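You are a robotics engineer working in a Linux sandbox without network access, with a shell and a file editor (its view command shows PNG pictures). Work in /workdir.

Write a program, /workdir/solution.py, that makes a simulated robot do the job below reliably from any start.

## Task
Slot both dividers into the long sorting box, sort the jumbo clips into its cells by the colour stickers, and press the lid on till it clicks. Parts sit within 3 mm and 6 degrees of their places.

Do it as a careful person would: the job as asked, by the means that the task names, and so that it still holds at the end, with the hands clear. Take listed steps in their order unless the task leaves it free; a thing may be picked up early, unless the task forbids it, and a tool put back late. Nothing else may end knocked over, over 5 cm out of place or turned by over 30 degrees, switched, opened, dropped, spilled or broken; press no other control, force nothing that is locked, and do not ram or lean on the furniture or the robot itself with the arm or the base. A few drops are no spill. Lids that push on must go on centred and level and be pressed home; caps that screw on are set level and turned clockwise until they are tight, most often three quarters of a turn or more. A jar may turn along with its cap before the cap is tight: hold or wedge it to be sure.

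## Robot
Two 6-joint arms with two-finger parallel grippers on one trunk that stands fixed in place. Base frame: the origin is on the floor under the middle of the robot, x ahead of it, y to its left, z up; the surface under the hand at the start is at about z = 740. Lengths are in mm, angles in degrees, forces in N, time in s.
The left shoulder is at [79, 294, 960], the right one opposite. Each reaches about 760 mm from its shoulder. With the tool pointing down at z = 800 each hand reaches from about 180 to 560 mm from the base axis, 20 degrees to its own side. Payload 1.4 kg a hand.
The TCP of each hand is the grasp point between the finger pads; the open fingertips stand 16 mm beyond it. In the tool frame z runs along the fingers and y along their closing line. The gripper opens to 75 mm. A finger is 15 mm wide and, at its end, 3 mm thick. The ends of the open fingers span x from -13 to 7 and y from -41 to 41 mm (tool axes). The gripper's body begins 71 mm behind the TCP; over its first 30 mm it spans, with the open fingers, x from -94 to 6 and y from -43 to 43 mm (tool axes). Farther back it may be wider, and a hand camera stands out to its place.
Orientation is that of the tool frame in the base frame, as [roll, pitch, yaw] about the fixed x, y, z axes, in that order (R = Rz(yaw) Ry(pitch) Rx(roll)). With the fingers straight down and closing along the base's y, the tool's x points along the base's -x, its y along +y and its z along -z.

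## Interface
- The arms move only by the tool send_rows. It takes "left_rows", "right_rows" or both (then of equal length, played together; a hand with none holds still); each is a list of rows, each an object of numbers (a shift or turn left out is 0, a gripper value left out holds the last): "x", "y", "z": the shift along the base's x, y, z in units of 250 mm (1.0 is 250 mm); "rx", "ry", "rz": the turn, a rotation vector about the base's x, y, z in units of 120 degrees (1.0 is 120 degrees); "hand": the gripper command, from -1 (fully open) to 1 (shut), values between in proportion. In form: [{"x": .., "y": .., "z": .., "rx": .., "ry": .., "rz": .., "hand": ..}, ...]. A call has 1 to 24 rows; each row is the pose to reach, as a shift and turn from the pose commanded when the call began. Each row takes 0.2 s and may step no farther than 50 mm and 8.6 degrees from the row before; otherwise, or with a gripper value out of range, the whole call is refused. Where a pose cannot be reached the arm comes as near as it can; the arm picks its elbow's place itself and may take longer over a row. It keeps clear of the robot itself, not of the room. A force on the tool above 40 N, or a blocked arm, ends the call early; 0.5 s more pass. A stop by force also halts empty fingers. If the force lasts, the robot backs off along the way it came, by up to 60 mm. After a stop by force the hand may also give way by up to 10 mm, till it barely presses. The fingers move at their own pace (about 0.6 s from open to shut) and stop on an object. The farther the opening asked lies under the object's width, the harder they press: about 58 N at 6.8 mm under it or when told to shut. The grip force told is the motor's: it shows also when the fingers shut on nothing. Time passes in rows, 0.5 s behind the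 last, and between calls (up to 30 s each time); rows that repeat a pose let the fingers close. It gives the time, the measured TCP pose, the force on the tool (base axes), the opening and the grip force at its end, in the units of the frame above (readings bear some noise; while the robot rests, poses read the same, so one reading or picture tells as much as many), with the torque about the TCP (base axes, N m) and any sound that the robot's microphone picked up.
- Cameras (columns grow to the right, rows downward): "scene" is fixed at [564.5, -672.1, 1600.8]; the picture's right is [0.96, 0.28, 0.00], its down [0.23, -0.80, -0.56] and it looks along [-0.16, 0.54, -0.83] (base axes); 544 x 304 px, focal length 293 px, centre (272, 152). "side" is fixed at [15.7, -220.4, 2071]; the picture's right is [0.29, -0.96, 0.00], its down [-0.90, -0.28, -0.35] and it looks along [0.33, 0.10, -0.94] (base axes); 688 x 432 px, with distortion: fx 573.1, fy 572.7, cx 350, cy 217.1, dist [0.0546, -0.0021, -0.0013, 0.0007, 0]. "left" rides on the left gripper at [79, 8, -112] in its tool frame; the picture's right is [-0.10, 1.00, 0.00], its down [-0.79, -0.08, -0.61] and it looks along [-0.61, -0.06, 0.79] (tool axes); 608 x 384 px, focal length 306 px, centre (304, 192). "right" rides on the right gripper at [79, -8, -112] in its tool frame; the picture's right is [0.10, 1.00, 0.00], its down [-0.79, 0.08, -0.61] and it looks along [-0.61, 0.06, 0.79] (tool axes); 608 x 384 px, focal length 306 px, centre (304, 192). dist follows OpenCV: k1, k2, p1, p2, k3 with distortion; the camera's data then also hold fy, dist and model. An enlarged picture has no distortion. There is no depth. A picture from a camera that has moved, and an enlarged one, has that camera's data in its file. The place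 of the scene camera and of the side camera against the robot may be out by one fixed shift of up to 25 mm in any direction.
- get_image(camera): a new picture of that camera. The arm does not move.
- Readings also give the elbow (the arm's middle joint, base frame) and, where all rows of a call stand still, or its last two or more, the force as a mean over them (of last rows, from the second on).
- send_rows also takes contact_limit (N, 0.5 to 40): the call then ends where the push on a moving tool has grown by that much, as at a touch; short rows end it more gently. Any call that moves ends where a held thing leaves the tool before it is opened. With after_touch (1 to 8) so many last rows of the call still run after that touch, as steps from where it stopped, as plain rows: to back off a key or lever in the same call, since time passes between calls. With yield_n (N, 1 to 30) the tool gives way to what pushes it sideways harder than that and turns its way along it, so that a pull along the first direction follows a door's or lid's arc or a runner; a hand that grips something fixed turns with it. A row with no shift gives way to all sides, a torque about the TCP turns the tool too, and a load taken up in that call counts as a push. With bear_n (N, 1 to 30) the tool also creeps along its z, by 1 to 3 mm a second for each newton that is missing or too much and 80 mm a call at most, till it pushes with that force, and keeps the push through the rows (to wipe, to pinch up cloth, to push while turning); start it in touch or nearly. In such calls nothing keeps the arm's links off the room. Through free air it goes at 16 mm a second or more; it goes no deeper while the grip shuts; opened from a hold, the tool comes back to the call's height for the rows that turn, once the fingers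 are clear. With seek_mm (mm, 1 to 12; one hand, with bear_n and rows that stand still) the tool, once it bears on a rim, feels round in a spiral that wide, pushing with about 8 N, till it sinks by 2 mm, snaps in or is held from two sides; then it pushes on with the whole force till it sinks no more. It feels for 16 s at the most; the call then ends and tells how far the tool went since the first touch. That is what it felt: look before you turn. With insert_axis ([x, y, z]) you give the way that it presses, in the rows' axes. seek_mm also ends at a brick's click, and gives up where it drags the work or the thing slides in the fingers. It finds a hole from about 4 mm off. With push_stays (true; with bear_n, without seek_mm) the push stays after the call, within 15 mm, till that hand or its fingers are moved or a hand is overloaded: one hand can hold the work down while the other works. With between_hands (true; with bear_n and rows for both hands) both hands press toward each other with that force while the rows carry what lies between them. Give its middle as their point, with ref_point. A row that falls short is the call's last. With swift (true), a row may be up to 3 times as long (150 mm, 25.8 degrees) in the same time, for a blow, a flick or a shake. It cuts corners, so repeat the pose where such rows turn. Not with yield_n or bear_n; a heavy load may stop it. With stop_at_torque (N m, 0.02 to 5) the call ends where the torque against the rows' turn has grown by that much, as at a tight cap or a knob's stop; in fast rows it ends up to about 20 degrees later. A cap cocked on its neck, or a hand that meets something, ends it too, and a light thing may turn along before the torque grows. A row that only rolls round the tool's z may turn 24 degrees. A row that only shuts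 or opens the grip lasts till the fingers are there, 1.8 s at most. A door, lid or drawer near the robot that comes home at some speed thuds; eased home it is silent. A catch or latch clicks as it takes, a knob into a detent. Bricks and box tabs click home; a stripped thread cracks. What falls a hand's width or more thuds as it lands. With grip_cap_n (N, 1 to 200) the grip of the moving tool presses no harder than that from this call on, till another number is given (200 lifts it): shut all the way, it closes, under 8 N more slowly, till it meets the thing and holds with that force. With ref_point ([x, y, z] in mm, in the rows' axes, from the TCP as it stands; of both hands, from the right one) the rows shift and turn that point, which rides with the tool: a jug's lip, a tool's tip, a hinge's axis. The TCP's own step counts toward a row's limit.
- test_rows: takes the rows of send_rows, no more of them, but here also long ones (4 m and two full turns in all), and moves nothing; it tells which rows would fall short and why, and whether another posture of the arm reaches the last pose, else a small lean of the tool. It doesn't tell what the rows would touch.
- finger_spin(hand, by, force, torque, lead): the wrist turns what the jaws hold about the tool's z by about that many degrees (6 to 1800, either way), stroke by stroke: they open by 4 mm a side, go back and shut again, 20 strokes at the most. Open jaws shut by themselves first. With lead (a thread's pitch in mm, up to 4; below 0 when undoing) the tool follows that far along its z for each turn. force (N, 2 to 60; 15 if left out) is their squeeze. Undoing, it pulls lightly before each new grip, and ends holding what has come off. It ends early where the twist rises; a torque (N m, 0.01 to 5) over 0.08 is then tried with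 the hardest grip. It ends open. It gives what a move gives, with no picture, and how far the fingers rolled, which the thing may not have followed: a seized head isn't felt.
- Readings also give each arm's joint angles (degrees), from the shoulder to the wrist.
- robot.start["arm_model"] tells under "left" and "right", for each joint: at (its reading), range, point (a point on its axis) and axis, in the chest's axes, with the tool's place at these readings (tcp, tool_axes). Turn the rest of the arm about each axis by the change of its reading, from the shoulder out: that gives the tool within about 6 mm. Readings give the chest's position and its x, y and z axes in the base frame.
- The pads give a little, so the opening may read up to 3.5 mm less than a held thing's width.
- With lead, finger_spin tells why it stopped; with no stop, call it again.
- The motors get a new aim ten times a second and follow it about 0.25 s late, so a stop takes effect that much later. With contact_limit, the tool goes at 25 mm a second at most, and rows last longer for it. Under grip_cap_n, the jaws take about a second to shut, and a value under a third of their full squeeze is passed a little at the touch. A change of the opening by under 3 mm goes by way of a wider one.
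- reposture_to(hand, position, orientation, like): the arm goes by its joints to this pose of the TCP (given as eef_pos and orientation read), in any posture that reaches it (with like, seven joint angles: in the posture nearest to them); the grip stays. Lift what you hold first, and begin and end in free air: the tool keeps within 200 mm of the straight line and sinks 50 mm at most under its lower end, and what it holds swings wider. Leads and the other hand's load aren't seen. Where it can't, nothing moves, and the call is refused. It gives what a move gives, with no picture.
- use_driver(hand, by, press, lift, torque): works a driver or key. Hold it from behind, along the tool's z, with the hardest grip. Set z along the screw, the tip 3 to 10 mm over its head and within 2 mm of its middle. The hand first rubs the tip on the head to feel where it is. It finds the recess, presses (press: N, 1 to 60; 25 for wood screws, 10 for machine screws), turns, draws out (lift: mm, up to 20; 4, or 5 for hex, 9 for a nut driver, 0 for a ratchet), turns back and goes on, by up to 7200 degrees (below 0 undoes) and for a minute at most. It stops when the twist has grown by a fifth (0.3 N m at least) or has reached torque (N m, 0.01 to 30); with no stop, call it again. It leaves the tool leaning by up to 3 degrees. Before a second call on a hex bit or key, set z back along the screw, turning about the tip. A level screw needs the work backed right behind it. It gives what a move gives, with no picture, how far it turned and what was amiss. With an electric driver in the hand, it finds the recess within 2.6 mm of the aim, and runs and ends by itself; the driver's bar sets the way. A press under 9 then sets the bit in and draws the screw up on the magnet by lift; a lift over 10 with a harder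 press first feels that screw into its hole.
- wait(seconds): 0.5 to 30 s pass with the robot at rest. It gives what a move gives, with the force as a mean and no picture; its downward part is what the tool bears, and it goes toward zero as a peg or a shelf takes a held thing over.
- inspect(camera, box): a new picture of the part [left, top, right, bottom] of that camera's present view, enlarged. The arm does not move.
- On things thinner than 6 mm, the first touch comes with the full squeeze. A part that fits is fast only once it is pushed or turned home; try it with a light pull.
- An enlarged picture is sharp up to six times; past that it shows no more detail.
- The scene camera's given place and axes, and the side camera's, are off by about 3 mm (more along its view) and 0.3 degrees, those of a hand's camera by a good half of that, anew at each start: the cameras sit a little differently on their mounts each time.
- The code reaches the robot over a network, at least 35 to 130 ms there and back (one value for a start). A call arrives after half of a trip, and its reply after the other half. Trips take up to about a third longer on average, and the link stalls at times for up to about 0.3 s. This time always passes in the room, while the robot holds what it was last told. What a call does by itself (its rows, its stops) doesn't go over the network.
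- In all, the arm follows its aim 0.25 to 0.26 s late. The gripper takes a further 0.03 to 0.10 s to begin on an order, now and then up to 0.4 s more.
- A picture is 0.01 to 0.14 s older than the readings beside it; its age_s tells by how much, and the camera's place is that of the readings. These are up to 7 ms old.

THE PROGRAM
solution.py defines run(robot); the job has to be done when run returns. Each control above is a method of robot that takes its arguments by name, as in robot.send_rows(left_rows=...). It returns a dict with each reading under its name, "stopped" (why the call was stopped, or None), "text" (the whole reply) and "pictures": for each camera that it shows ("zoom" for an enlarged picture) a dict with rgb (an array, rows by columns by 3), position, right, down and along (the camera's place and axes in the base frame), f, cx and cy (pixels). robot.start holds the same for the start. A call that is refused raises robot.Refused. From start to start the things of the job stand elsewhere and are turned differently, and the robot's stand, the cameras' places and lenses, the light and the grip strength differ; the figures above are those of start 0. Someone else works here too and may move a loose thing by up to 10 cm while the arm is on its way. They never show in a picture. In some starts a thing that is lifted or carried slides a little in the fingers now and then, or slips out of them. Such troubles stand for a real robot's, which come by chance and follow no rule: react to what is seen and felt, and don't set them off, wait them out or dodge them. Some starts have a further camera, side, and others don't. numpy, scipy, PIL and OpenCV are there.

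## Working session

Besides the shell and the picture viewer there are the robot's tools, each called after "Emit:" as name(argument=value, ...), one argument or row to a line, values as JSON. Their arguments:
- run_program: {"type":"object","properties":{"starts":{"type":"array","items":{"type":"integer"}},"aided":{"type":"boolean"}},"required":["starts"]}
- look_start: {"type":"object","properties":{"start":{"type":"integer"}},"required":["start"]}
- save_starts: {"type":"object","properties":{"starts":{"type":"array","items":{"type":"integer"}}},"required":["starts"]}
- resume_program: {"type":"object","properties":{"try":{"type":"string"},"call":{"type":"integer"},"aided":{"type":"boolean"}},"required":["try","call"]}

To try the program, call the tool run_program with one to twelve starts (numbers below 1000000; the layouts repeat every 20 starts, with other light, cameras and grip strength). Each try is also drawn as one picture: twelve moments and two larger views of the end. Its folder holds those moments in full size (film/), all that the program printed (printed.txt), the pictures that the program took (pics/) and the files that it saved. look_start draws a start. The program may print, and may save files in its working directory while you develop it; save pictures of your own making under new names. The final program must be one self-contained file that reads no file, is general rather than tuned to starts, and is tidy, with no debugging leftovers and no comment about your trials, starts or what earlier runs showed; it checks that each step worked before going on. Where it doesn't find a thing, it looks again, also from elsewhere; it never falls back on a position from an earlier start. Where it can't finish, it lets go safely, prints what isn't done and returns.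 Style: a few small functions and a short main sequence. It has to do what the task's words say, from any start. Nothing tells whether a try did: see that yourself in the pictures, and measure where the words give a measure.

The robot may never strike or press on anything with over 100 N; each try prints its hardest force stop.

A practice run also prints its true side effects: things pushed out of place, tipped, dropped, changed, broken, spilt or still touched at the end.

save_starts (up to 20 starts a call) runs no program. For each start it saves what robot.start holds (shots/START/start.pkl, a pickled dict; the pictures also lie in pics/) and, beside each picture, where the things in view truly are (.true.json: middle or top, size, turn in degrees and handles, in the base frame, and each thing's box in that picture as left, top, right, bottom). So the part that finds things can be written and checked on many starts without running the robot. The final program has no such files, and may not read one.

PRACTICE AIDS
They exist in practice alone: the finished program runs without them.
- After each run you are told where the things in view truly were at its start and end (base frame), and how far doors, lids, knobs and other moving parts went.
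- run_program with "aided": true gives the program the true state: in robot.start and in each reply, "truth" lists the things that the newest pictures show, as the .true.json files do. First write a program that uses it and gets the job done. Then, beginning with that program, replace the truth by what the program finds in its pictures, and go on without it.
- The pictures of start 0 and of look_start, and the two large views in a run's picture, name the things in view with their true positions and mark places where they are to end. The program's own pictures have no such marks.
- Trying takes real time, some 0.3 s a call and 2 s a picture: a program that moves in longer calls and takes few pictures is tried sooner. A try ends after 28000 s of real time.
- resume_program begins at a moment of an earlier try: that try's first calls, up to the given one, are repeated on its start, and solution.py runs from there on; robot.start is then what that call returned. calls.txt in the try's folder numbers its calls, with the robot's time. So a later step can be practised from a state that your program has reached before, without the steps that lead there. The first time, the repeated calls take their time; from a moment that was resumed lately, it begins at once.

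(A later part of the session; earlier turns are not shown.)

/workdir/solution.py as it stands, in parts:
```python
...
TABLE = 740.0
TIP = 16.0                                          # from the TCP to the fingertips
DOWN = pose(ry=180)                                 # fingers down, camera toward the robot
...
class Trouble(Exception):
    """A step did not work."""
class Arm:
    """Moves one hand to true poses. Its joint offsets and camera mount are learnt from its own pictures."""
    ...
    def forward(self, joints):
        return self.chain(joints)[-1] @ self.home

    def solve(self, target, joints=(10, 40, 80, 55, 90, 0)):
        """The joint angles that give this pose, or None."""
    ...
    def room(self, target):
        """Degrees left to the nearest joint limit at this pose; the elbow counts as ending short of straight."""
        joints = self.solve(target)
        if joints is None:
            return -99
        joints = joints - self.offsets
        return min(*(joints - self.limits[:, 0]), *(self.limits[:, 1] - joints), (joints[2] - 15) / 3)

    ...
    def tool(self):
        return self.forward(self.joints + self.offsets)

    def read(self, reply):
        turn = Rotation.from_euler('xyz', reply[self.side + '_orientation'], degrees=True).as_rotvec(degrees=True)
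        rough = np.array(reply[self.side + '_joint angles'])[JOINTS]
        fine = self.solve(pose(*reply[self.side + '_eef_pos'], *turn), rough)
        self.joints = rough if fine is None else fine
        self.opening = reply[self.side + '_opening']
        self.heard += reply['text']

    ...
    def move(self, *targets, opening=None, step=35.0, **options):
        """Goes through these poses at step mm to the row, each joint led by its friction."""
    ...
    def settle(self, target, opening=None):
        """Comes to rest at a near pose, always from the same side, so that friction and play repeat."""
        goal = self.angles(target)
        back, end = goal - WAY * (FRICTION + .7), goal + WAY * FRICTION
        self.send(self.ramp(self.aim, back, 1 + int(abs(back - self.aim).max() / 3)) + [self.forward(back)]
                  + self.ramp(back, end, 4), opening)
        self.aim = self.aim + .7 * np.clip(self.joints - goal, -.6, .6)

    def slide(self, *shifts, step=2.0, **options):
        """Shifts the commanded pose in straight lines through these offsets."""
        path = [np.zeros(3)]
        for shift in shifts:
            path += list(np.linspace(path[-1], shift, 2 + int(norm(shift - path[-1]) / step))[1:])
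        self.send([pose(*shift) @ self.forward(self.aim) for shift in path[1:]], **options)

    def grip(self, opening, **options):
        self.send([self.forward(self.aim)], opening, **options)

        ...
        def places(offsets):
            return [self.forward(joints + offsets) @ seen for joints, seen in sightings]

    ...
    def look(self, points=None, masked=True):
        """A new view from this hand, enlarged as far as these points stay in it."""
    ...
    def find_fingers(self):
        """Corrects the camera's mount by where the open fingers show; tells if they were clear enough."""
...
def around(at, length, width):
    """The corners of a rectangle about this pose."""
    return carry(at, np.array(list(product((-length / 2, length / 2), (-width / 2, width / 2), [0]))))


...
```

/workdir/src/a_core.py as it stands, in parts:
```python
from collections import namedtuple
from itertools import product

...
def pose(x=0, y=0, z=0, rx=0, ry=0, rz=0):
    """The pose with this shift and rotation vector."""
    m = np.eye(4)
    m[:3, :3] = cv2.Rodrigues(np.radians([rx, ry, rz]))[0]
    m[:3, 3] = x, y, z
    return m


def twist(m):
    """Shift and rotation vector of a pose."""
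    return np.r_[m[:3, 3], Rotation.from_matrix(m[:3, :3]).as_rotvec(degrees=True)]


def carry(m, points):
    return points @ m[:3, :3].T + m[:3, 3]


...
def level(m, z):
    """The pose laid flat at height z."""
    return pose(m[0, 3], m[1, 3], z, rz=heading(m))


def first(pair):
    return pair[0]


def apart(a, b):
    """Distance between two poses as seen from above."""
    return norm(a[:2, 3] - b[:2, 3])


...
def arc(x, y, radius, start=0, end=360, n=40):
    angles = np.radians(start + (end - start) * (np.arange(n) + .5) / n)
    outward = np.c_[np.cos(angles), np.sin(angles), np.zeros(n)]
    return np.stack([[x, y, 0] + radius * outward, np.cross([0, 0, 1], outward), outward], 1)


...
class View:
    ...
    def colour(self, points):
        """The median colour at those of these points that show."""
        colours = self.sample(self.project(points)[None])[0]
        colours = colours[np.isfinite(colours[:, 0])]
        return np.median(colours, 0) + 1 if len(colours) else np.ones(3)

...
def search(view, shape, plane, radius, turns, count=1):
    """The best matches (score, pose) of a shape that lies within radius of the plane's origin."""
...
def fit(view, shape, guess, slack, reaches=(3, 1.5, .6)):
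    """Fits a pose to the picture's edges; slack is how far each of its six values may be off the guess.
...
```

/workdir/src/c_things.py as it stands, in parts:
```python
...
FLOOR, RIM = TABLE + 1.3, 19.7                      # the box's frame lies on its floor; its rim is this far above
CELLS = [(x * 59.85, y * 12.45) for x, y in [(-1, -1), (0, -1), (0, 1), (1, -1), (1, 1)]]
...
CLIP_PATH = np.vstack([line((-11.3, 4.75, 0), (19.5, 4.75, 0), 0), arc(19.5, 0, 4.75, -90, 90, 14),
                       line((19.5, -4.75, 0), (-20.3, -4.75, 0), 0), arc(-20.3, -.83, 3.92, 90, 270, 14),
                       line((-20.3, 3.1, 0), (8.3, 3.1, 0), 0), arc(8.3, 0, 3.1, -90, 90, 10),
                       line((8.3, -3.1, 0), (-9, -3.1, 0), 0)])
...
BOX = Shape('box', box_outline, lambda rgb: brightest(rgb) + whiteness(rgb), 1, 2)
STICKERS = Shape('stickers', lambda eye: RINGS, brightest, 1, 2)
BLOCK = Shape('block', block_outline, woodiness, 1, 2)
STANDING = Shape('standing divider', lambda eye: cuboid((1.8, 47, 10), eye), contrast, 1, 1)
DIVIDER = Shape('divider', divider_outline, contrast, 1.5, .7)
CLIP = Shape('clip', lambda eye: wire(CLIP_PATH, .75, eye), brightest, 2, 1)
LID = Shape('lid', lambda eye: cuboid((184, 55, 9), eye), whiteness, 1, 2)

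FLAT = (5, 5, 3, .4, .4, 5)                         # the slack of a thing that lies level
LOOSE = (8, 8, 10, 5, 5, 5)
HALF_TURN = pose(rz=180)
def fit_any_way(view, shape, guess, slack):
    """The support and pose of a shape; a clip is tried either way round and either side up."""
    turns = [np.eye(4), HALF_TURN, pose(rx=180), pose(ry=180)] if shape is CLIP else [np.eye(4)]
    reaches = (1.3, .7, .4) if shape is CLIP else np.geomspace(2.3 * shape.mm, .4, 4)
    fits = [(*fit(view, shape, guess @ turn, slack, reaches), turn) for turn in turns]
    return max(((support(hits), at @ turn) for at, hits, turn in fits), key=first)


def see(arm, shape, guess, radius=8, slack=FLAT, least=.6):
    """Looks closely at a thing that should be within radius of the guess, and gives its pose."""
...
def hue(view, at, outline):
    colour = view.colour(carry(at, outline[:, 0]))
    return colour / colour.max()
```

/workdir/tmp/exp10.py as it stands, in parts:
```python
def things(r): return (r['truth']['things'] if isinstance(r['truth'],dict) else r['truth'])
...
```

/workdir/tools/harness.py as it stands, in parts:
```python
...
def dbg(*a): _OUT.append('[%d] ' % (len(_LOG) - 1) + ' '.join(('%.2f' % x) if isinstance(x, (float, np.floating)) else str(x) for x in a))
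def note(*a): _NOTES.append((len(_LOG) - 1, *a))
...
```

```bash
cd /workdir && python - <<'E'
s=open('src/c_things.py').read()
s=s.replace("if shape is CLIP else","if shape.name == 'clip' else")
s=s.replace('''LID = Shape''','''ANY_CLIP = [CLIP._replace(tone=lambda rgb, w=sign * weights: [rgb @ w], faint=1)    # for any ground
            for weights in np.eye(3, dtype=np.float32) for sign in (1, -1)]
LID = Shape''')
open('src/c_things.py','w').write(s)
E
cat > src/d_moves.py <<'E'


# ---------------------------------------------------------------- reaching

CRUISE = TABLE + 66                                 # the TCP's height between places


def stance(lean, side=0):
    """The tool's pose with its fingertips at the origin, leaning about the closing line and sideways."""
    return pose(rx=side) @ pose(ry=-lean) @ DOWN @ pose(z=-TIP)


def raised(m):
    return pose(z=max(0, CRUISE - m[2, 3])) @ m


def facing(arm, at, hold):
    """The room that the arm has with this hold on a thing, and the thing's pose turned the better way round."""
    return max(((min(arm.room(m @ hold), arm.room(raised(m @ hold))), m) for m in (at, at @ HALF_TURN)), key=first)


def plan(arms, places, holds):
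    """The first hold with which one of the arms reaches all places, as (arm, hold)."""
    for hold, arm in product(holds, arms):
        if all(facing(arm, at, hold)[0] > 4 for at in places):
            return arm, hold
    raise Trouble('out of reach')


def travel(arm, target, opening=None):
    stops = [raised(m) for m in (arm.tool, target) if m[2, 3] < CRUISE - 8]
    arm.move(*stops, target, opening=opening)


def rise(arm):
    arm.move(raised(arm.tool), step=12)


def line_up(arm, wanted, height, points, tolerance, opening=None):
    """Settles at a height over the tool pose that wanted() sees, till these tool points are plumb over their places.

    Gives the drop that is left."""
    goal = wanted()
    for attempt in range(14):
        arm.settle(pose(z=height) @ goal, max(.3, .8 / (1 + attempt / 2)), opening)
        goal = wanted()
        miss = carry(arm.tool, np.array(points)) - carry(goal, np.array(points))
        dbg('miss', (miss @ level(goal, 0)[:3, :3]).ravel())
        if norm(miss[:, :2], axis=1).max() < tolerance * (1 + attempt / 14):
            return miss[:, 2].mean()
    raise Trouble('the hand did not line up')


def overlook(arm, spot, height=350, roll=0, size=300):
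    """Brings the camera over a spot of the table, with the fingers out of the way, and looks at it."""
    offset = spot[:2, 3] - arm.points[0, :2]
    out = np.clip(norm(offset) - .43 * height, 70, 430 - height / 2)
    slant = np.degrees(np.arctan2(norm(offset) - out, height))
    camera = pose(*arm.points[0, :2], TABLE + height, rz=np.degrees(np.arctan2(offset[1], offset[0]))) @ pose(out)
    travel(arm, camera @ pose(ry=-slant) @ pose(rz=roll) @ pose(ry=21) @ DOWN @ pose(*-arm.mount[:3, 3]))
    return arm.look(arc(*spot[:2, 3], size / 2)[:, 0] + [0, 0, TABLE])
E
cat > src/e_bench.py <<'E'


# ---------------------------------------------------------------- what is known of the table

SPOTS = [pose(x, y) for x, y in [(290, 240), (490, 240), (490, 80), (290, 80), (290, -100), (490, -100),
                                 (490, -280), (490, -460), (290, -460), (290, -280)]]
HEIGHTS = {'box': FLOOR, 'block': TABLE + 14, 'lid': TABLE + 9}


class Bench:
    """The two arms, and where they last saw the things."""

    def __init__(self, robot):
        self.arms = [Arm(robot, side) for side in ('right', 'left')]
        self.arm, self.views, self.places, self.stickers = None, [], {}, {}

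    @property
    def box(self):
        return self.places['box']

    def use(self, arm):
        """Makes this the working arm and moves any other out of its way."""
        if arm is not self.arm:
            for other in self.arms:
                if other is not arm:
                    side = np.sign(other.points[0, 1])
                    travel(other, pose(z=max(0, CRUISE + 30 - other.tool[2, 3])) @ other.tool)
                    travel(other, pose(250, 470 * side, 950, rz=30 * side) @ DOWN)
        self.arm = arm

    def survey(self):
        """Looks over all of the table that the arms reach."""
        self.use(self.arms[0])
        self.views = [(spot, overlook(self.arm, spot), self.arm.joints) for spot in SPOTS]

    def plausible(self, view, shape, at):
        """Tells a thing from other rectangles by its colour and place."""
        if shape is BLOCK:
            red, green, blue = hue(view, at, arc(0, 0, 13))
            return red == 1 and .55 < green < .92 and .2 < blue < .75
        if shape is LID:
            edge = shape.outline((inv(at) @ view.camera)[:3, 3])
            return apart(at, self.box) > 40 and view.colour(carry(at, edge[:, 0] + edge[:, 2])).min() > 85
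        return True

    def matches(self, view, spot, shape):
        """Each (merit, pose) of a large thing near the spot; what is hidden of it lowers the merit."""
        found = []
        for rise_by in (0, -16, 16) if shape is BOX else (0,):
            plane = pose(*spot[:2, 3], HEIGHTS[shape.name] + rise_by)
            for _, guess in search(view, shape, plane, 130, range(0, 360 if shape is BOX else 180, 3), 2):
                at, hits = fit(view, shape, guess, LOOSE if shape is BOX else FLAT, (5, 2, .8))
                if self.plausible(view, shape, at):
                    found.append((np.nan_to_num(hits, nan=.25).mean(), at))
        return found

    def find(self, shape):
        """Finds a large thing: where it was last, else where the survey shows it, else by a new survey."""
        def guesses():
            if shape.name in self.places:
                yield self.places[shape.name]
            for _ in range(2):
                found = [match for spot, view, _ in self.views for match in self.matches(view, spot, shape)]
                yield from (at for _, at in sorted(found, key=first, reverse=True)[:2])
                self.survey()

        for at in guesses():
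            for roll in (0, 25):
                spot, view = at, overlook(self.arm, at, 300, roll, 380)
                merit, at = max(self.matches(view, spot, shape), key=first, default=(0, at))
                dbg('find', shape.name, merit, twist(at))
                if merit > .65 and apart(spot, at) < 40:
                    self.places[shape.name] = level(at, at[2, 3])
                    return self.places[shape.name]
        raise Trouble(f'the {shape.name} is nowhere to be seen')

    def track(self, shape, radius=10, name=None):
        """Looks again, from where the hand is, at a large thing."""
        name = name or shape.name
        self.places[name] = see(self.arm, shape, level(self.places[name], HEIGHTS[name]), radius, least=.5)
        return self.places[name]

    def calibrate(self):
        """Each arm learns its camera's mount, its joint offsets and the stickers' colours from views of the box."""
        centres = []
        for arm in self.arms:
            self.use(arm)
            box, sightings, hues, mounted = self.find(BOX), [], [], False
            for roll in (0, -40, 40):
                overlook(arm, box, 220, roll)
                mounted = mounted or arm.find_fingers()
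                box = see(arm, BOX, box, 30, LOOSE)
                sightings.append((arm.joints, inv(arm.view.camera) @ box))
                hues.append([hue(arm.view, box, arc(x, y, 6)) for x, y in CELLS])
                box = arm.calibrate([(joints, arm.mount @ seen) for joints, seen in sightings], FLOOR)
            dbg('calibrated', arm.side, mounted, arm.offsets, twist(box), np.median(hues, 0).ravel())
            self.places['box'], self.stickers[arm] = level(box, FLOOR), np.median(hues, 0)
            centres.append(box[:2, 3])
        swings = [np.radians(np.cross([0, 0, 1], self.box[:3, 3] - arm.points[0]))[:2] for arm in self.arms]
        turns = np.linalg.solve(np.c_[swings[0], -swings[1]], centres[1] - centres[0])
        for arm, turn in zip(self.arms, turns):
            arm.offsets[0] += turn
        self.box[:2, 3] += swings[1] * turns[1]
        dbg('turns', turns, twist(self.box))
        right = self.arms[0]
        for _, view, joints in self.views:
            view.camera = right.forward(joints + right.offsets) @ right.mount

    def over_box(self, seat, hold):
        """Carries the hand over a seat of the box, wherever that has got to; gives the seat as the hand faces it."""
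        for attempt in range(2):
            faced = inv(self.box) @ facing(self.arm, self.box @ seat, hold)[1]
            travel(self.arm, raised(self.box @ faced @ hold))
            try:
                self.track(BOX, 14)
                return faced
            except Trouble:
                self.find(BOX)
        raise Trouble('the box is lost from view')
E
cat > src/f_steps.py <<'E'


# ---------------------------------------------------------------- dividers

SLOTS = [pose(x, z=18) for x in (-29.95, 29.95)]    # the tops of the seated dividers, in the box's frame
DIVIDER_HOLDS = [pose(z=-7) @ stance(lean) for lean in (0, 10, -10, 20, 30)]
DIVIDER_FEET = np.array([(0, -23.5, -18), (0, 23.5, -18)])


def take(arm, drop, width, force):
    """Lowers the open fingers round a thing of this width, grips it and lifts it."""
    arm.slide((0, 0, -drop), step=3)
    arm.grip(0, grip_cap_n=force)
    dbg('took', arm.opening)
    check_hold(arm, width)
    rise(arm)
    check_hold(arm, width)


def check_hold(arm, width):
    if not width - 3.5 < arm.opening < width + 1.5:
        raise Trouble(f'the fingers are {arm.opening} mm apart, not {width}')


def pick_divider(bench, slot):
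    block = bench.find(BLOCK)
    arm, hold = plan(bench.arms, [block @ pose(-25), block @ pose(25), bench.box @ slot], DIVIDER_HOLDS)
    bench.use(arm)
    bench.places['block'] = block = facing(arm, block, hold)[1]
    travel(arm, pose(z=12) @ raised(block @ hold), 66)
    block = bench.track(BLOCK)
    share, divider = max((fit_any_way(arm.view, STANDING, block @ pose(x, z=10), (1, 2, 1, 1, 3, 1))
                          for x in (-25, 25)), key=first)
    dbg('standing', share)
    if share < .62:
        raise Trouble('no divider stands in the block')

    def wanted():
        nonlocal divider
        divider = see(arm, STANDING, level(divider, TABLE + 24), 5, (3, 3, 2, .5, 2, 2))
        return level(divider, divider[2, 3]) @ hold

    take(arm, line_up(arm, wanted, 12, [(0, -24, TIP), (0, 24, TIP)], 1.5, 60), 47, 20)
    return hold


def insert_divider(bench, slot, hold):
    """Lowers the held divider between the ribs, trying again where it lands beside them or on the rim."""
    arm, slot, held = bench.arm, bench.over_box(slot, hold), inv(hold)
    for _ in range(6):
        check_hold(arm, 47)
        held = inv(arm.tool) @ see(arm, DIVIDER, arm.tool @ held, 7, (3, 1, 3, 3, 8, 3))
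        drop = line_up(arm, lambda: bench.track(BOX, 5) @ slot @ inv(held), 21.5, carry(held, DIVIDER_FEET), .55)
        arm.slide((0, 0, 11 - drop), step=1.5)
        seat = bench.track(BOX, 5) @ slot
        feet = carry(inv(seat) @ see(arm, DIVIDER, arm.tool @ held, 4, (2, .2, .2, .3, 8, 1), .3), DIVIDER_FEET)
        dbg('FEET', (feet - DIVIDER_FEET).ravel())
        if abs(feet[:, 0]).max() < 2 and feet[:, 2].max() < -3.5:
            arm.grip(54)
            return rise(arm)
        arm.move(pose(z=22) @ arm.tool, step=8)
    raise Trouble('the divider does not go between the ribs')


def seat_divider(bench, slot, hold):
    """Sees that the divider is down in its slot, and pushes it there if it is not."""
    arm, slot = bench.arm, bench.over_box(slot, hold)
    for _ in range(3):
        seat = bench.track(BOX) @ slot
        view = arm.look(around(seat @ pose(z=-5), 40, 70))
        share, at = max((fit_any_way(view, DIVIDER, seat @ pose(z=z), (.1, .5, 3, 2, .3, .3)) for z in (0, 4, 8)),
                        key=first)
        proud = (carry(inv(seat) @ at, DIVIDER_FEET) - DIVIDER_FEET)[:, 2].max()
        dbg('SEATED', share, proud, twist(inv(seat) @ at))
        if share > .5 and proud < 1.8:
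            return
        arm.grip(24)
        drop = line_up(arm, lambda: bench.track(BOX) @ slot @ pose(z=7) @ hold, 14, [(0, 0, TIP)], 2)
        arm.slide((0, 0, -drop - 5), step=3)
        rise(arm)
        arm.grip(60)
    raise Trouble('the divider does not sit in its slot')


def slot_divider(bench, slot):
    hold = pick_divider(bench, slot)
    insert_divider(bench, slot, hold)
    seat_divider(bench, slot, hold)


# ---------------------------------------------------------------- clips

CLIPS_TO_A_CELL = 2
CLIP_HOLDS = [pose(lean / 10, z=-2.2) @ stance(lean, side) for side in (0, -8, 8, -16, 16)
              for lean in (12, 20, 0, -12, 28, -22)]
Clip = namedtuple('Clip', 'at cell')


def cell_of(bench, arm, view, at):
    """The cell whose sticker is nearest in colour to the clip."""
    return int(norm(bench.stickers[arm] - hue(view, at, CLIP_PATH), axis=1).argmin())


def find_clips(bench, shapes=(CLIP,), height=TABLE + 11):
    """The clips that the survey shows outside the box, the clearest first."""
    found = [(*fit_any_way(view, shape, guess, (5, 5, 5, 3, 3, 5)), view)
             for (spot, view, _), shape in product(bench.views, shapes)
             for score, guess in search(view, shape, pose(z=height) @ spot, 130, range(0, 180, 5), 14) if score > .5]
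    clips = []
    for share, at, view in sorted(found, key=first, reverse=True):
        inside = (abs((inv(bench.box) @ at)[:2, 3]) < (90, 25)).all()
        if share > .58 and not inside and all(apart(at, clip.at) > 20 for clip in clips):
            clips.append(Clip(level(at, height), cell_of(bench, bench.arms[0], view, at)))
    dbg('clips', [(c.cell, *c.at[:2, 3].round().tolist()) for c in clips])
    return clips


def mouth(cell):
    """Where a clip is let go, in the box's frame."""
    return pose(*CELLS[cell], RIM - 2.5)


def next_move(bench, clips, freed):
    """The next clip with an arm and hold for it, and a freed place to pass it on to if no arm reaches its cell."""
    for arms in ([bench.arm], bench.arms):
        for clip in sorted(clips, key=lambda clip: apart(clip.at, bench.box)):
            with suppress(Trouble):
                return clip, *plan(arms, [clip.at, bench.box @ mouth(clip.cell)], CLIP_HOLDS[:18]), None
    for clip, place in product(clips, freed):
        with suppress(Trouble):
            plan(bench.arms, [place, bench.box @ mouth(clip.cell)], CLIP_HOLDS[:6])
            return clip, *plan(bench.arms, [clip.at, place], CLIP_HOLDS), place
    raise Trouble('no arm reaches the clips that are left')


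def pick_clip(bench, at, hold):
    """Picks a clip up by its sides; gives where it lay and its cell."""
    arm, at = bench.arm, facing(bench.arm, at, hold)[1]
    travel(arm, raised(at @ hold), 40)
    at = see(arm, CLIP, at, 16)
    cell = cell_of(bench, arm, arm.view, at)
    dbg('CLIP', cell, hue(arm.view, at, CLIP_PATH), arm.side, twist(hold @ DOWN)[3:])

    def wanted():
        nonlocal at
        at = see(arm, CLIP, level(at, at[2, 3]), 6)
        return at @ hold

    take(arm, line_up(arm, wanted, 10, [(0, 0, TIP)], 1.5, 21), 11, 15)
    return at, cell


def drop_clip(bench, cell, hold):
    """Lets the held clip go inside its cell, with the fingers too close together to wedge there."""
    arm, seat = bench.arm, bench.over_box(mouth(cell), hold)
    check_hold(arm, 11)
    arm.look(around(arm.tool @ inv(hold), 75, 30)); note('clipheld', arm.tool @ inv(hold), cell)
    drop = line_up(arm, lambda: bench.track(BOX) @ seat @ hold, 12, [(0, 0, TIP)], 1.3)
    arm.slide((0, 0, -drop), step=3)
    check_hold(arm, 11)
    arm.grip(13.5)
    dbg('released', arm.opening, twist(inv(bench.box @ seat) @ arm.tool @ inv(hold)))
    rise(arm)
    arm.grip(50)
    bench.track(BOX)
    arm.look(around(bench.box @ pose(*CELLS[cell]), 75, 40)); note('cell', bench.box @ pose(*CELLS[cell]), cell)


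def sort_clips(bench):
    clips, freed, filled = find_clips(bench), [], []
    for _ in range(30):
        if len(filled) == CLIPS_TO_A_CELL * len(CELLS):
            return
        if not clips:
            bench.survey()
            clips = find_clips(bench)
        clip, arm, hold, place = next_move(bench, clips, freed)
        clips = [other for other in clips if other is not clip]
        try:
            bench.use(arm)
            at, cell = pick_clip(bench, clip.at, hold)
            if place is None:
                drop_clip(bench, cell, hold)
                filled.append(cell)
                freed.append(level(at, TABLE + 11))
            else:
                goal = facing(arm, place, hold)[1] @ hold
                travel(arm, raised(goal))
                arm.slide((0, 0, -1 - line_up(arm, lambda: goal, 10, [(0, 0, TIP)], 1.5)), step=3)
                arm.grip(18)
                rise(arm)
                clips.append(Clip(place, cell))
        except Trouble as trouble:
            dbg('TROUBLE', trouble)
            recover(bench)
    raise Trouble(f'only {len(filled)} clips are sorted')


# ---------------------------------------------------------------- lid

LID_HOLDS = [pose(-32, z=-5) @ stance(lean) for lean in (14, 22, 30)]
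LID_ENDS = np.array([(-92, 0, -9), (92, 0, -9)])


def close_lid(bench):
    lid = bench.find(LID)
    arm, hold = plan(bench.arms, [lid, bench.box @ pose(z=RIM)], LID_HOLDS)
    bench.use(arm)
    bench.places['lid'] = lid = facing(arm, lid, hold)[1]
    travel(arm, raised(lid @ hold), 75)
    take(arm, line_up(arm, lambda: bench.track(LID) @ hold, 12, [(0, 0, TIP)], 1.3), 55, 20)
    held = inv(arm.tool) @ see(arm, LID, arm.tool @ inv(hold), 6, (5, 2, 3, 1, 3, 2))
    seat = bench.over_box(pose(z=RIM + 9), hold)
    see(arm, LID, arm.tool @ held, 4, (5, 2, 3, 1, 3, 2), 0)
    wanted = lambda: bench.track(STICKERS, 5, 'box') @ seat @ inv(held)
    drop = line_up(arm, wanted, 3, carry(held, LID_ENDS), .6)
    for k in range(3):
        arm.slide((0, 0, -6), step=1.5); dbg('down', twist(held @ inv(held) @ inv(wanted() @ held) @ arm.tool @ held))
    arm.grip(66); rise(arm); wanted(); tell(arm)
    bench.over_box(seat, stance(0)); tell(arm)
    travel(arm, bench.box @ seat @ pose(z=4) @ stance(0), 30)
    for k in range(8):
        arm.slide((0, 0, -10), step=3); dbg(arm.tool[:3, 3], arm.robot.last[arm.side + '_wrist_force'])
        if arm.robot.last[arm.side + '_wrist_force'][2] > 30: break
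    rise(arm); arm.move(raised(bench.box @ seat @ hold), opening=75); wanted(); tell(arm)


# ---------------------------------------------------------------- the job


def recover(bench):
    rise(bench.arm)
    bench.arm.grip(75)


def run(robot):
    bench = Bench(robot)
    for arm in bench.arms:
        arm.find_fingers()
    bench.survey()
    bench.calibrate()
    steps = [lambda: slot_divider(bench, SLOTS[0]), lambda: slot_divider(bench, SLOTS[1]), lambda: sort_clips(bench), lambda: close_lid(bench)]
    for step in steps:
        for attempt in range(2):
            try:
                step()
                break
            except Trouble as trouble:
                dbg('TROUBLE', trouble)
                recover(bench)
E
sed -i 's/^from itertools import product/from contextlib import suppress\nfrom itertools import product/' src/a_core.py
cat >> tools/harness.py <<'E'
def tell(arm):
    r = arm.robot.last
    if r.get('truth'):
        T = r['truth']['things'] if isinstance(r['truth'], dict) else r['truth']
        dbg('TRUE', [(t['name'][-7:], t['centre'], t['yaw'], t['tilt'], t.get('foot_top_z')) for t in T if 'long' in t['name']])
E
cat src/*.py tools/harness.py > solution.py; python -c "import solution"; python -m pyflakes solution.py 2>/dev/null | head
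```

```text
(no output)
```

Emit:
run_program(
  starts=[7,12,16],
  aided=true,
)

```text
start 7: the program crashed; ended at 95 s after 86 calls; force stops 0; side effects: none; picture: runs/012_start7/film.png
truly, at the start (base frame, mm): long sorting box middle [367.0, -241.0, 750.0], turned 25.0 degrees; box divider middle [284.0, -387.0, 755.0], turned -66.0 degrees; box divider middle [304.0, -433.0, 755.0], turned -66.0 degrees; jumbo clip middle [298.0, 34.0, 751.0], turned -95.0 degrees; jumbo clip middle [299.0, -51.0, 751.0], turned 76.0 degrees; jumbo clip middle [344.0, 31.0, 751.0], turned -86.0 degrees; jumbo clip middle [344.0, -53.0, 751.0], turned 106.0 degrees; jumbo clip middle [387.0, 28.0, 751.0], turned -79.0 degrees; jumbo clip middle [386.0, -54.0, 751.0], turned 76.0 degrees; jumbo clip middle [432.0, 27.0, 751.0], turned 91.0 degrees; jumbo clip middle [434.0, -54.0, 751.0], turned -100.0 degrees; jumbo clip middle [480.0, 27.0, 751.0], turned -99.0 degrees; jumbo clip middle [477.0, -57.0, 751.0], turned -99.0 degrees; long box lid middle [380.0, -427.0, 744.0], turned 90.0 degrees; ribbed sorting mat middle [388.0, -12.0, 745.0], turned -91.0 degrees; slotted block middle [294.0, -410.0, 747.0], turned -66.0 degrees
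truly, at the end (base frame, mm): long sorting box middle [368.0, -245.0, 750.0], turned 24.0 degrees; box divider middle [341.0, -258.0, 751.0], turned 25.0 degrees; box divider middle [302.0, -431.0, 755.0], turned -66.0 degrees; jumbo clip middle [298.0, 34.0, 751.0], turned -95.0 degrees; jumbo clip middle [299.0, -51.0, 751.0], turned 76.0 degrees; jumbo clip middle [344.0, 31.0, 751.0], turned -86.0 degrees; jumbo clip middle [344.0, -53.0, 751.0], turned 106.0 degrees; jumbo clip middle [387.0, 28.0, 751.0], turned -79.0 degrees; jumbo clip middle [386.0, -54.0, 751.0], turned 76.0 degrees; jumbo clip middle [432.0, 27.0, 751.0], turned 91.0 degrees; jumbo clip middle [434.0, -54.0, 751.0], turned -100.0 degrees; jumbo clip middle [480.0, 27.0, 751.0], turned -99.0 degrees; jumbo clip middle [477.0, -57.0, 751.0], turned -99.0 degrees; long box lid middle [380.0, -427.0, 744.0], turned 90.0 degrees; slotted block middle [292.0, -408.0, 747.0], turned -66.0 degrees; ribbed sorting mat middle [388.0, -12.0, 745.0], turned -91.0 degrees
Traceback (most recent call last):
  File "solution.py", line 961, in run
    try: _run(_Rec(robot))
         ~~~~^^^^^^^^^^^^^
  File "solution.py", line 921, in run
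    step()
    ~~~~^^
  File "solution.py", line 917, in <lambda>
    steps = [lambda: slot_divider(bench, SLOTS[0]), lambda: slot_divider(bench, SLOTS[1]), lambda: sort_clips(bench), lambda: close_lid(bench)]
                     ~~~~~~~~~~~~^^^^^^^^^^^^^^^^^
  File "solution.py", line 763, in slot_divider
    seat_divider(bench, slot, hold)
    ~~~~~~~~~~~~^^^^^^^^^^^^^^^^^^^
  File "solution.py", line 745, in seat_divider
    view = arm.look(around(seat @ pose(z=-5), 40, 70))
                    ^^^^^^
NameError: name 'around' is not defined. Did you mean: 'round'?

start 12: the program crashed; ended at 99 s after 89 calls; force stops 0; side effects: none; picture: runs/012_start12/film.png
truly, at the start (base frame, mm): long sorting box middle [414.0, -110.0, 750.0], turned -27.0 degrees; box divider middle [317.0, -224.0, 755.0], turned -60.0 degrees; box divider middle [342.0, -268.0, 755.0], turned -60.0 degrees; jumbo clip middle [321.0, 186.0, 751.0], turned -106.0 degrees; jumbo clip middle [305.0, 103.0, 751.0], turned 65.0 degrees; jumbo clip middle [366.0, 175.0, 751.0], turned -97.0 degrees; jumbo clip middle [350.0, 93.0, 751.0], turned 95.0 degrees; jumbo clip middle [407.0, 164.0, 751.0], turned -90.0 degrees; jumbo clip middle [390.0, 83.0, 751.0], turned 65.0 degrees; jumbo clip middle [451.0, 154.0, 751.0], turned 80.0 degrees; jumbo clip middle [438.0, 74.0, 751.0], turned -111.0 degrees; jumbo clip middle [498.0, 145.0, 751.0], turned -110.0 degrees; jumbo clip middle [479.0, 63.0, 751.0], turned -110.0 degrees; long box lid middle [406.0, -394.0, 744.0], turned 10.0 degrees; ribbed sorting mat middle [400.0, 124.0, 745.0], turned -102.0 degrees; slotted block middle [330.0, -246.0, 747.0], turned -60.0 degrees
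truly, at the end (base frame, mm): long sorting box middle [414.0, -110.0, 750.0], turned -27.0 degrees; box divider middle [315.0, -222.0, 755.0], turned -60.0 degrees; box divider middle [387.0, -97.0, 751.0], turned -27.0 degrees; jumbo clip middle [321.0, 186.0, 751.0], turned -106.0 degrees; jumbo clip middle [305.0, 103.0, 751.0], turned 65.0 degrees; jumbo clip middle [366.0, 175.0, 751.0], turned -97.0 degrees; jumbo clip middle [350.0, 93.0, 751.0], turned 95.0 degrees; jumbo clip middle [407.0, 164.0, 751.0], turned -90.0 degrees; jumbo clip middle [390.0, 83.0, 751.0], turned 65.0 degrees; jumbo clip middle [451.0, 154.0, 751.0], turned 80.0 degrees; jumbo clip middle [438.0, 74.0, 751.0], turned -111.0 degrees; jumbo clip middle [498.0, 145.0, 751.0], turned -110.0 degrees; jumbo clip middle [479.0, 63.0, 751.0], turned -110.0 degrees; long box lid middle [406.0, -394.0, 744.0], turned 10.0 degrees; slotted block middle [327.0, -243.0, 747.0], turned -60.0 degrees; ribbed sorting mat middle [400.0, 124.0, 745.0], turned -102.0 degrees
Traceback (most recent call last):
  File "solution.py", line 961, in run
    try: _run(_Rec(robot))
         ~~~~^^^^^^^^^^^^^
  File "solution.py", line 921, in run
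    step()
    ~~~~^^
  File "solution.py", line 917, in <lambda>
    steps = [lambda: slot_divider(bench, SLOTS[0]), lambda: slot_divider(bench, SLOTS[1]), lambda: sort_clips(bench), lambda: close_lid(bench)]
                     ~~~~~~~~~~~~^^^^^^^^^^^^^^^^^
  File "solution.py", line 763, in slot_divider
    seat_divider(bench, slot, hold)
    ~~~~~~~~~~~~^^^^^^^^^^^^^^^^^^^
  File "solution.py", line 745, in seat_divider
    view = arm.look(around(seat @ pose(z=-5), 40, 70))
                    ^^^^^^
NameError: name 'around' is not defined. Did you mean: 'round'?

start 16: the program crashed; ended at 97 s after 85 calls; force stops 0; side effects: none; picture: runs/012_start16/film.png
truly, at the start (base frame, mm): long sorting box middle [468.0, -142.0, 750.0], turned -104.0 degrees; box divider middle [491.0, -308.0, 755.0], turned -83.0 degrees; box divider middle [497.0, -358.0, 755.0], turned -83.0 degrees; jumbo clip middle [359.0, 120.0, 751.0], turned -79.0 degrees; jumbo clip middle [383.0, 39.0, 751.0], turned 92.0 degrees; jumbo clip middle [404.0, 131.0, 751.0], turned -70.0 degrees; jumbo clip middle [427.0, 49.0, 751.0], turned 122.0 degrees; jumbo clip middle [446.0, 139.0, 751.0], turned -63.0 degrees; jumbo clip middle [468.0, 60.0, 751.0], turned 92.0 degrees; jumbo clip middle [490.0, 151.0, 751.0], turned 107.0 degrees; jumbo clip middle [514.0, 74.0, 751.0], turned -84.0 degrees; jumbo clip middle [535.0, 164.0, 751.0], turned -83.0 degrees; jumbo clip middle [556.0, 82.0, 751.0], turned -83.0 degrees; long box lid middle [468.0, -456.0, 744.0], turned -2.0 degrees; ribbed sorting mat middle [458.0, 101.0, 745.0], turned -75.0 degrees; slotted block middle [494.0, -333.0, 747.0], turned -83.0 degrees
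truly, at the end (base frame, mm): long sorting box middle [465.0, -141.0, 750.0], turned -104.0 degrees; box divider middle [489.0, -307.0, 755.0], turned -84.0 degrees; box divider middle [473.0, -112.0, 751.0], turned -104.0 degrees; jumbo clip middle [359.0, 120.0, 751.0], turned -79.0 degrees; jumbo clip middle [383.0, 39.0, 751.0], turned 92.0 degrees; jumbo clip middle [404.0, 131.0, 751.0], turned -70.0 degrees; jumbo clip middle [427.0, 49.0, 751.0], turned 122.0 degrees; jumbo clip middle [446.0, 139.0, 751.0], turned -63.0 degrees; jumbo clip middle [468.0, 60.0, 751.0], turned 92.0 degrees; jumbo clip middle [490.0, 151.0, 751.0], turned 107.0 degrees; jumbo clip middle [514.0, 74.0, 751.0], turned -84.0 degrees; jumbo clip middle [535.0, 164.0, 751.0], turned -83.0 degrees; jumbo clip middle [556.0, 82.0, 751.0], turned -83.0 degrees; long box lid middle [468.0, -456.0, 744.0], turned -2.0 degrees; ribbed sorting mat middle [458.0, 101.0, 745.0], turned -75.0 degrees; slotted block middle [491.0, -332.0, 747.0], turned -84.0 degrees
Traceback (most recent call last):
  File "solution.py", line 961, in run
    try: _run(_Rec(robot))
         ~~~~^^^^^^^^^^^^^
  File "solution.py", line 921, in run
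    step()
    ~~~~^^
  File "solution.py", line 917, in <lambda>
    steps = [lambda: slot_divider(bench, SLOTS[0]), lambda: slot_divider(bench, SLOTS[1]), lambda: sort_clips(bench), lambda: close_lid(bench)]
                     ~~~~~~~~~~~~^^^^^^^^^^^^^^^^^
  File "solution.py", line 763, in slot_divider
    seat_divider(bench, slot, hold)
    ~~~~~~~~~~~~^^^^^^^^^^^^^^^^^^^
  File "solution.py", line 745, in seat_divider
    view = arm.look(around(seat @ pose(z=-5), 40, 70))
                    ^^^^^^
NameError: name 'around' is not defined. Did you mean: 'round'?
```

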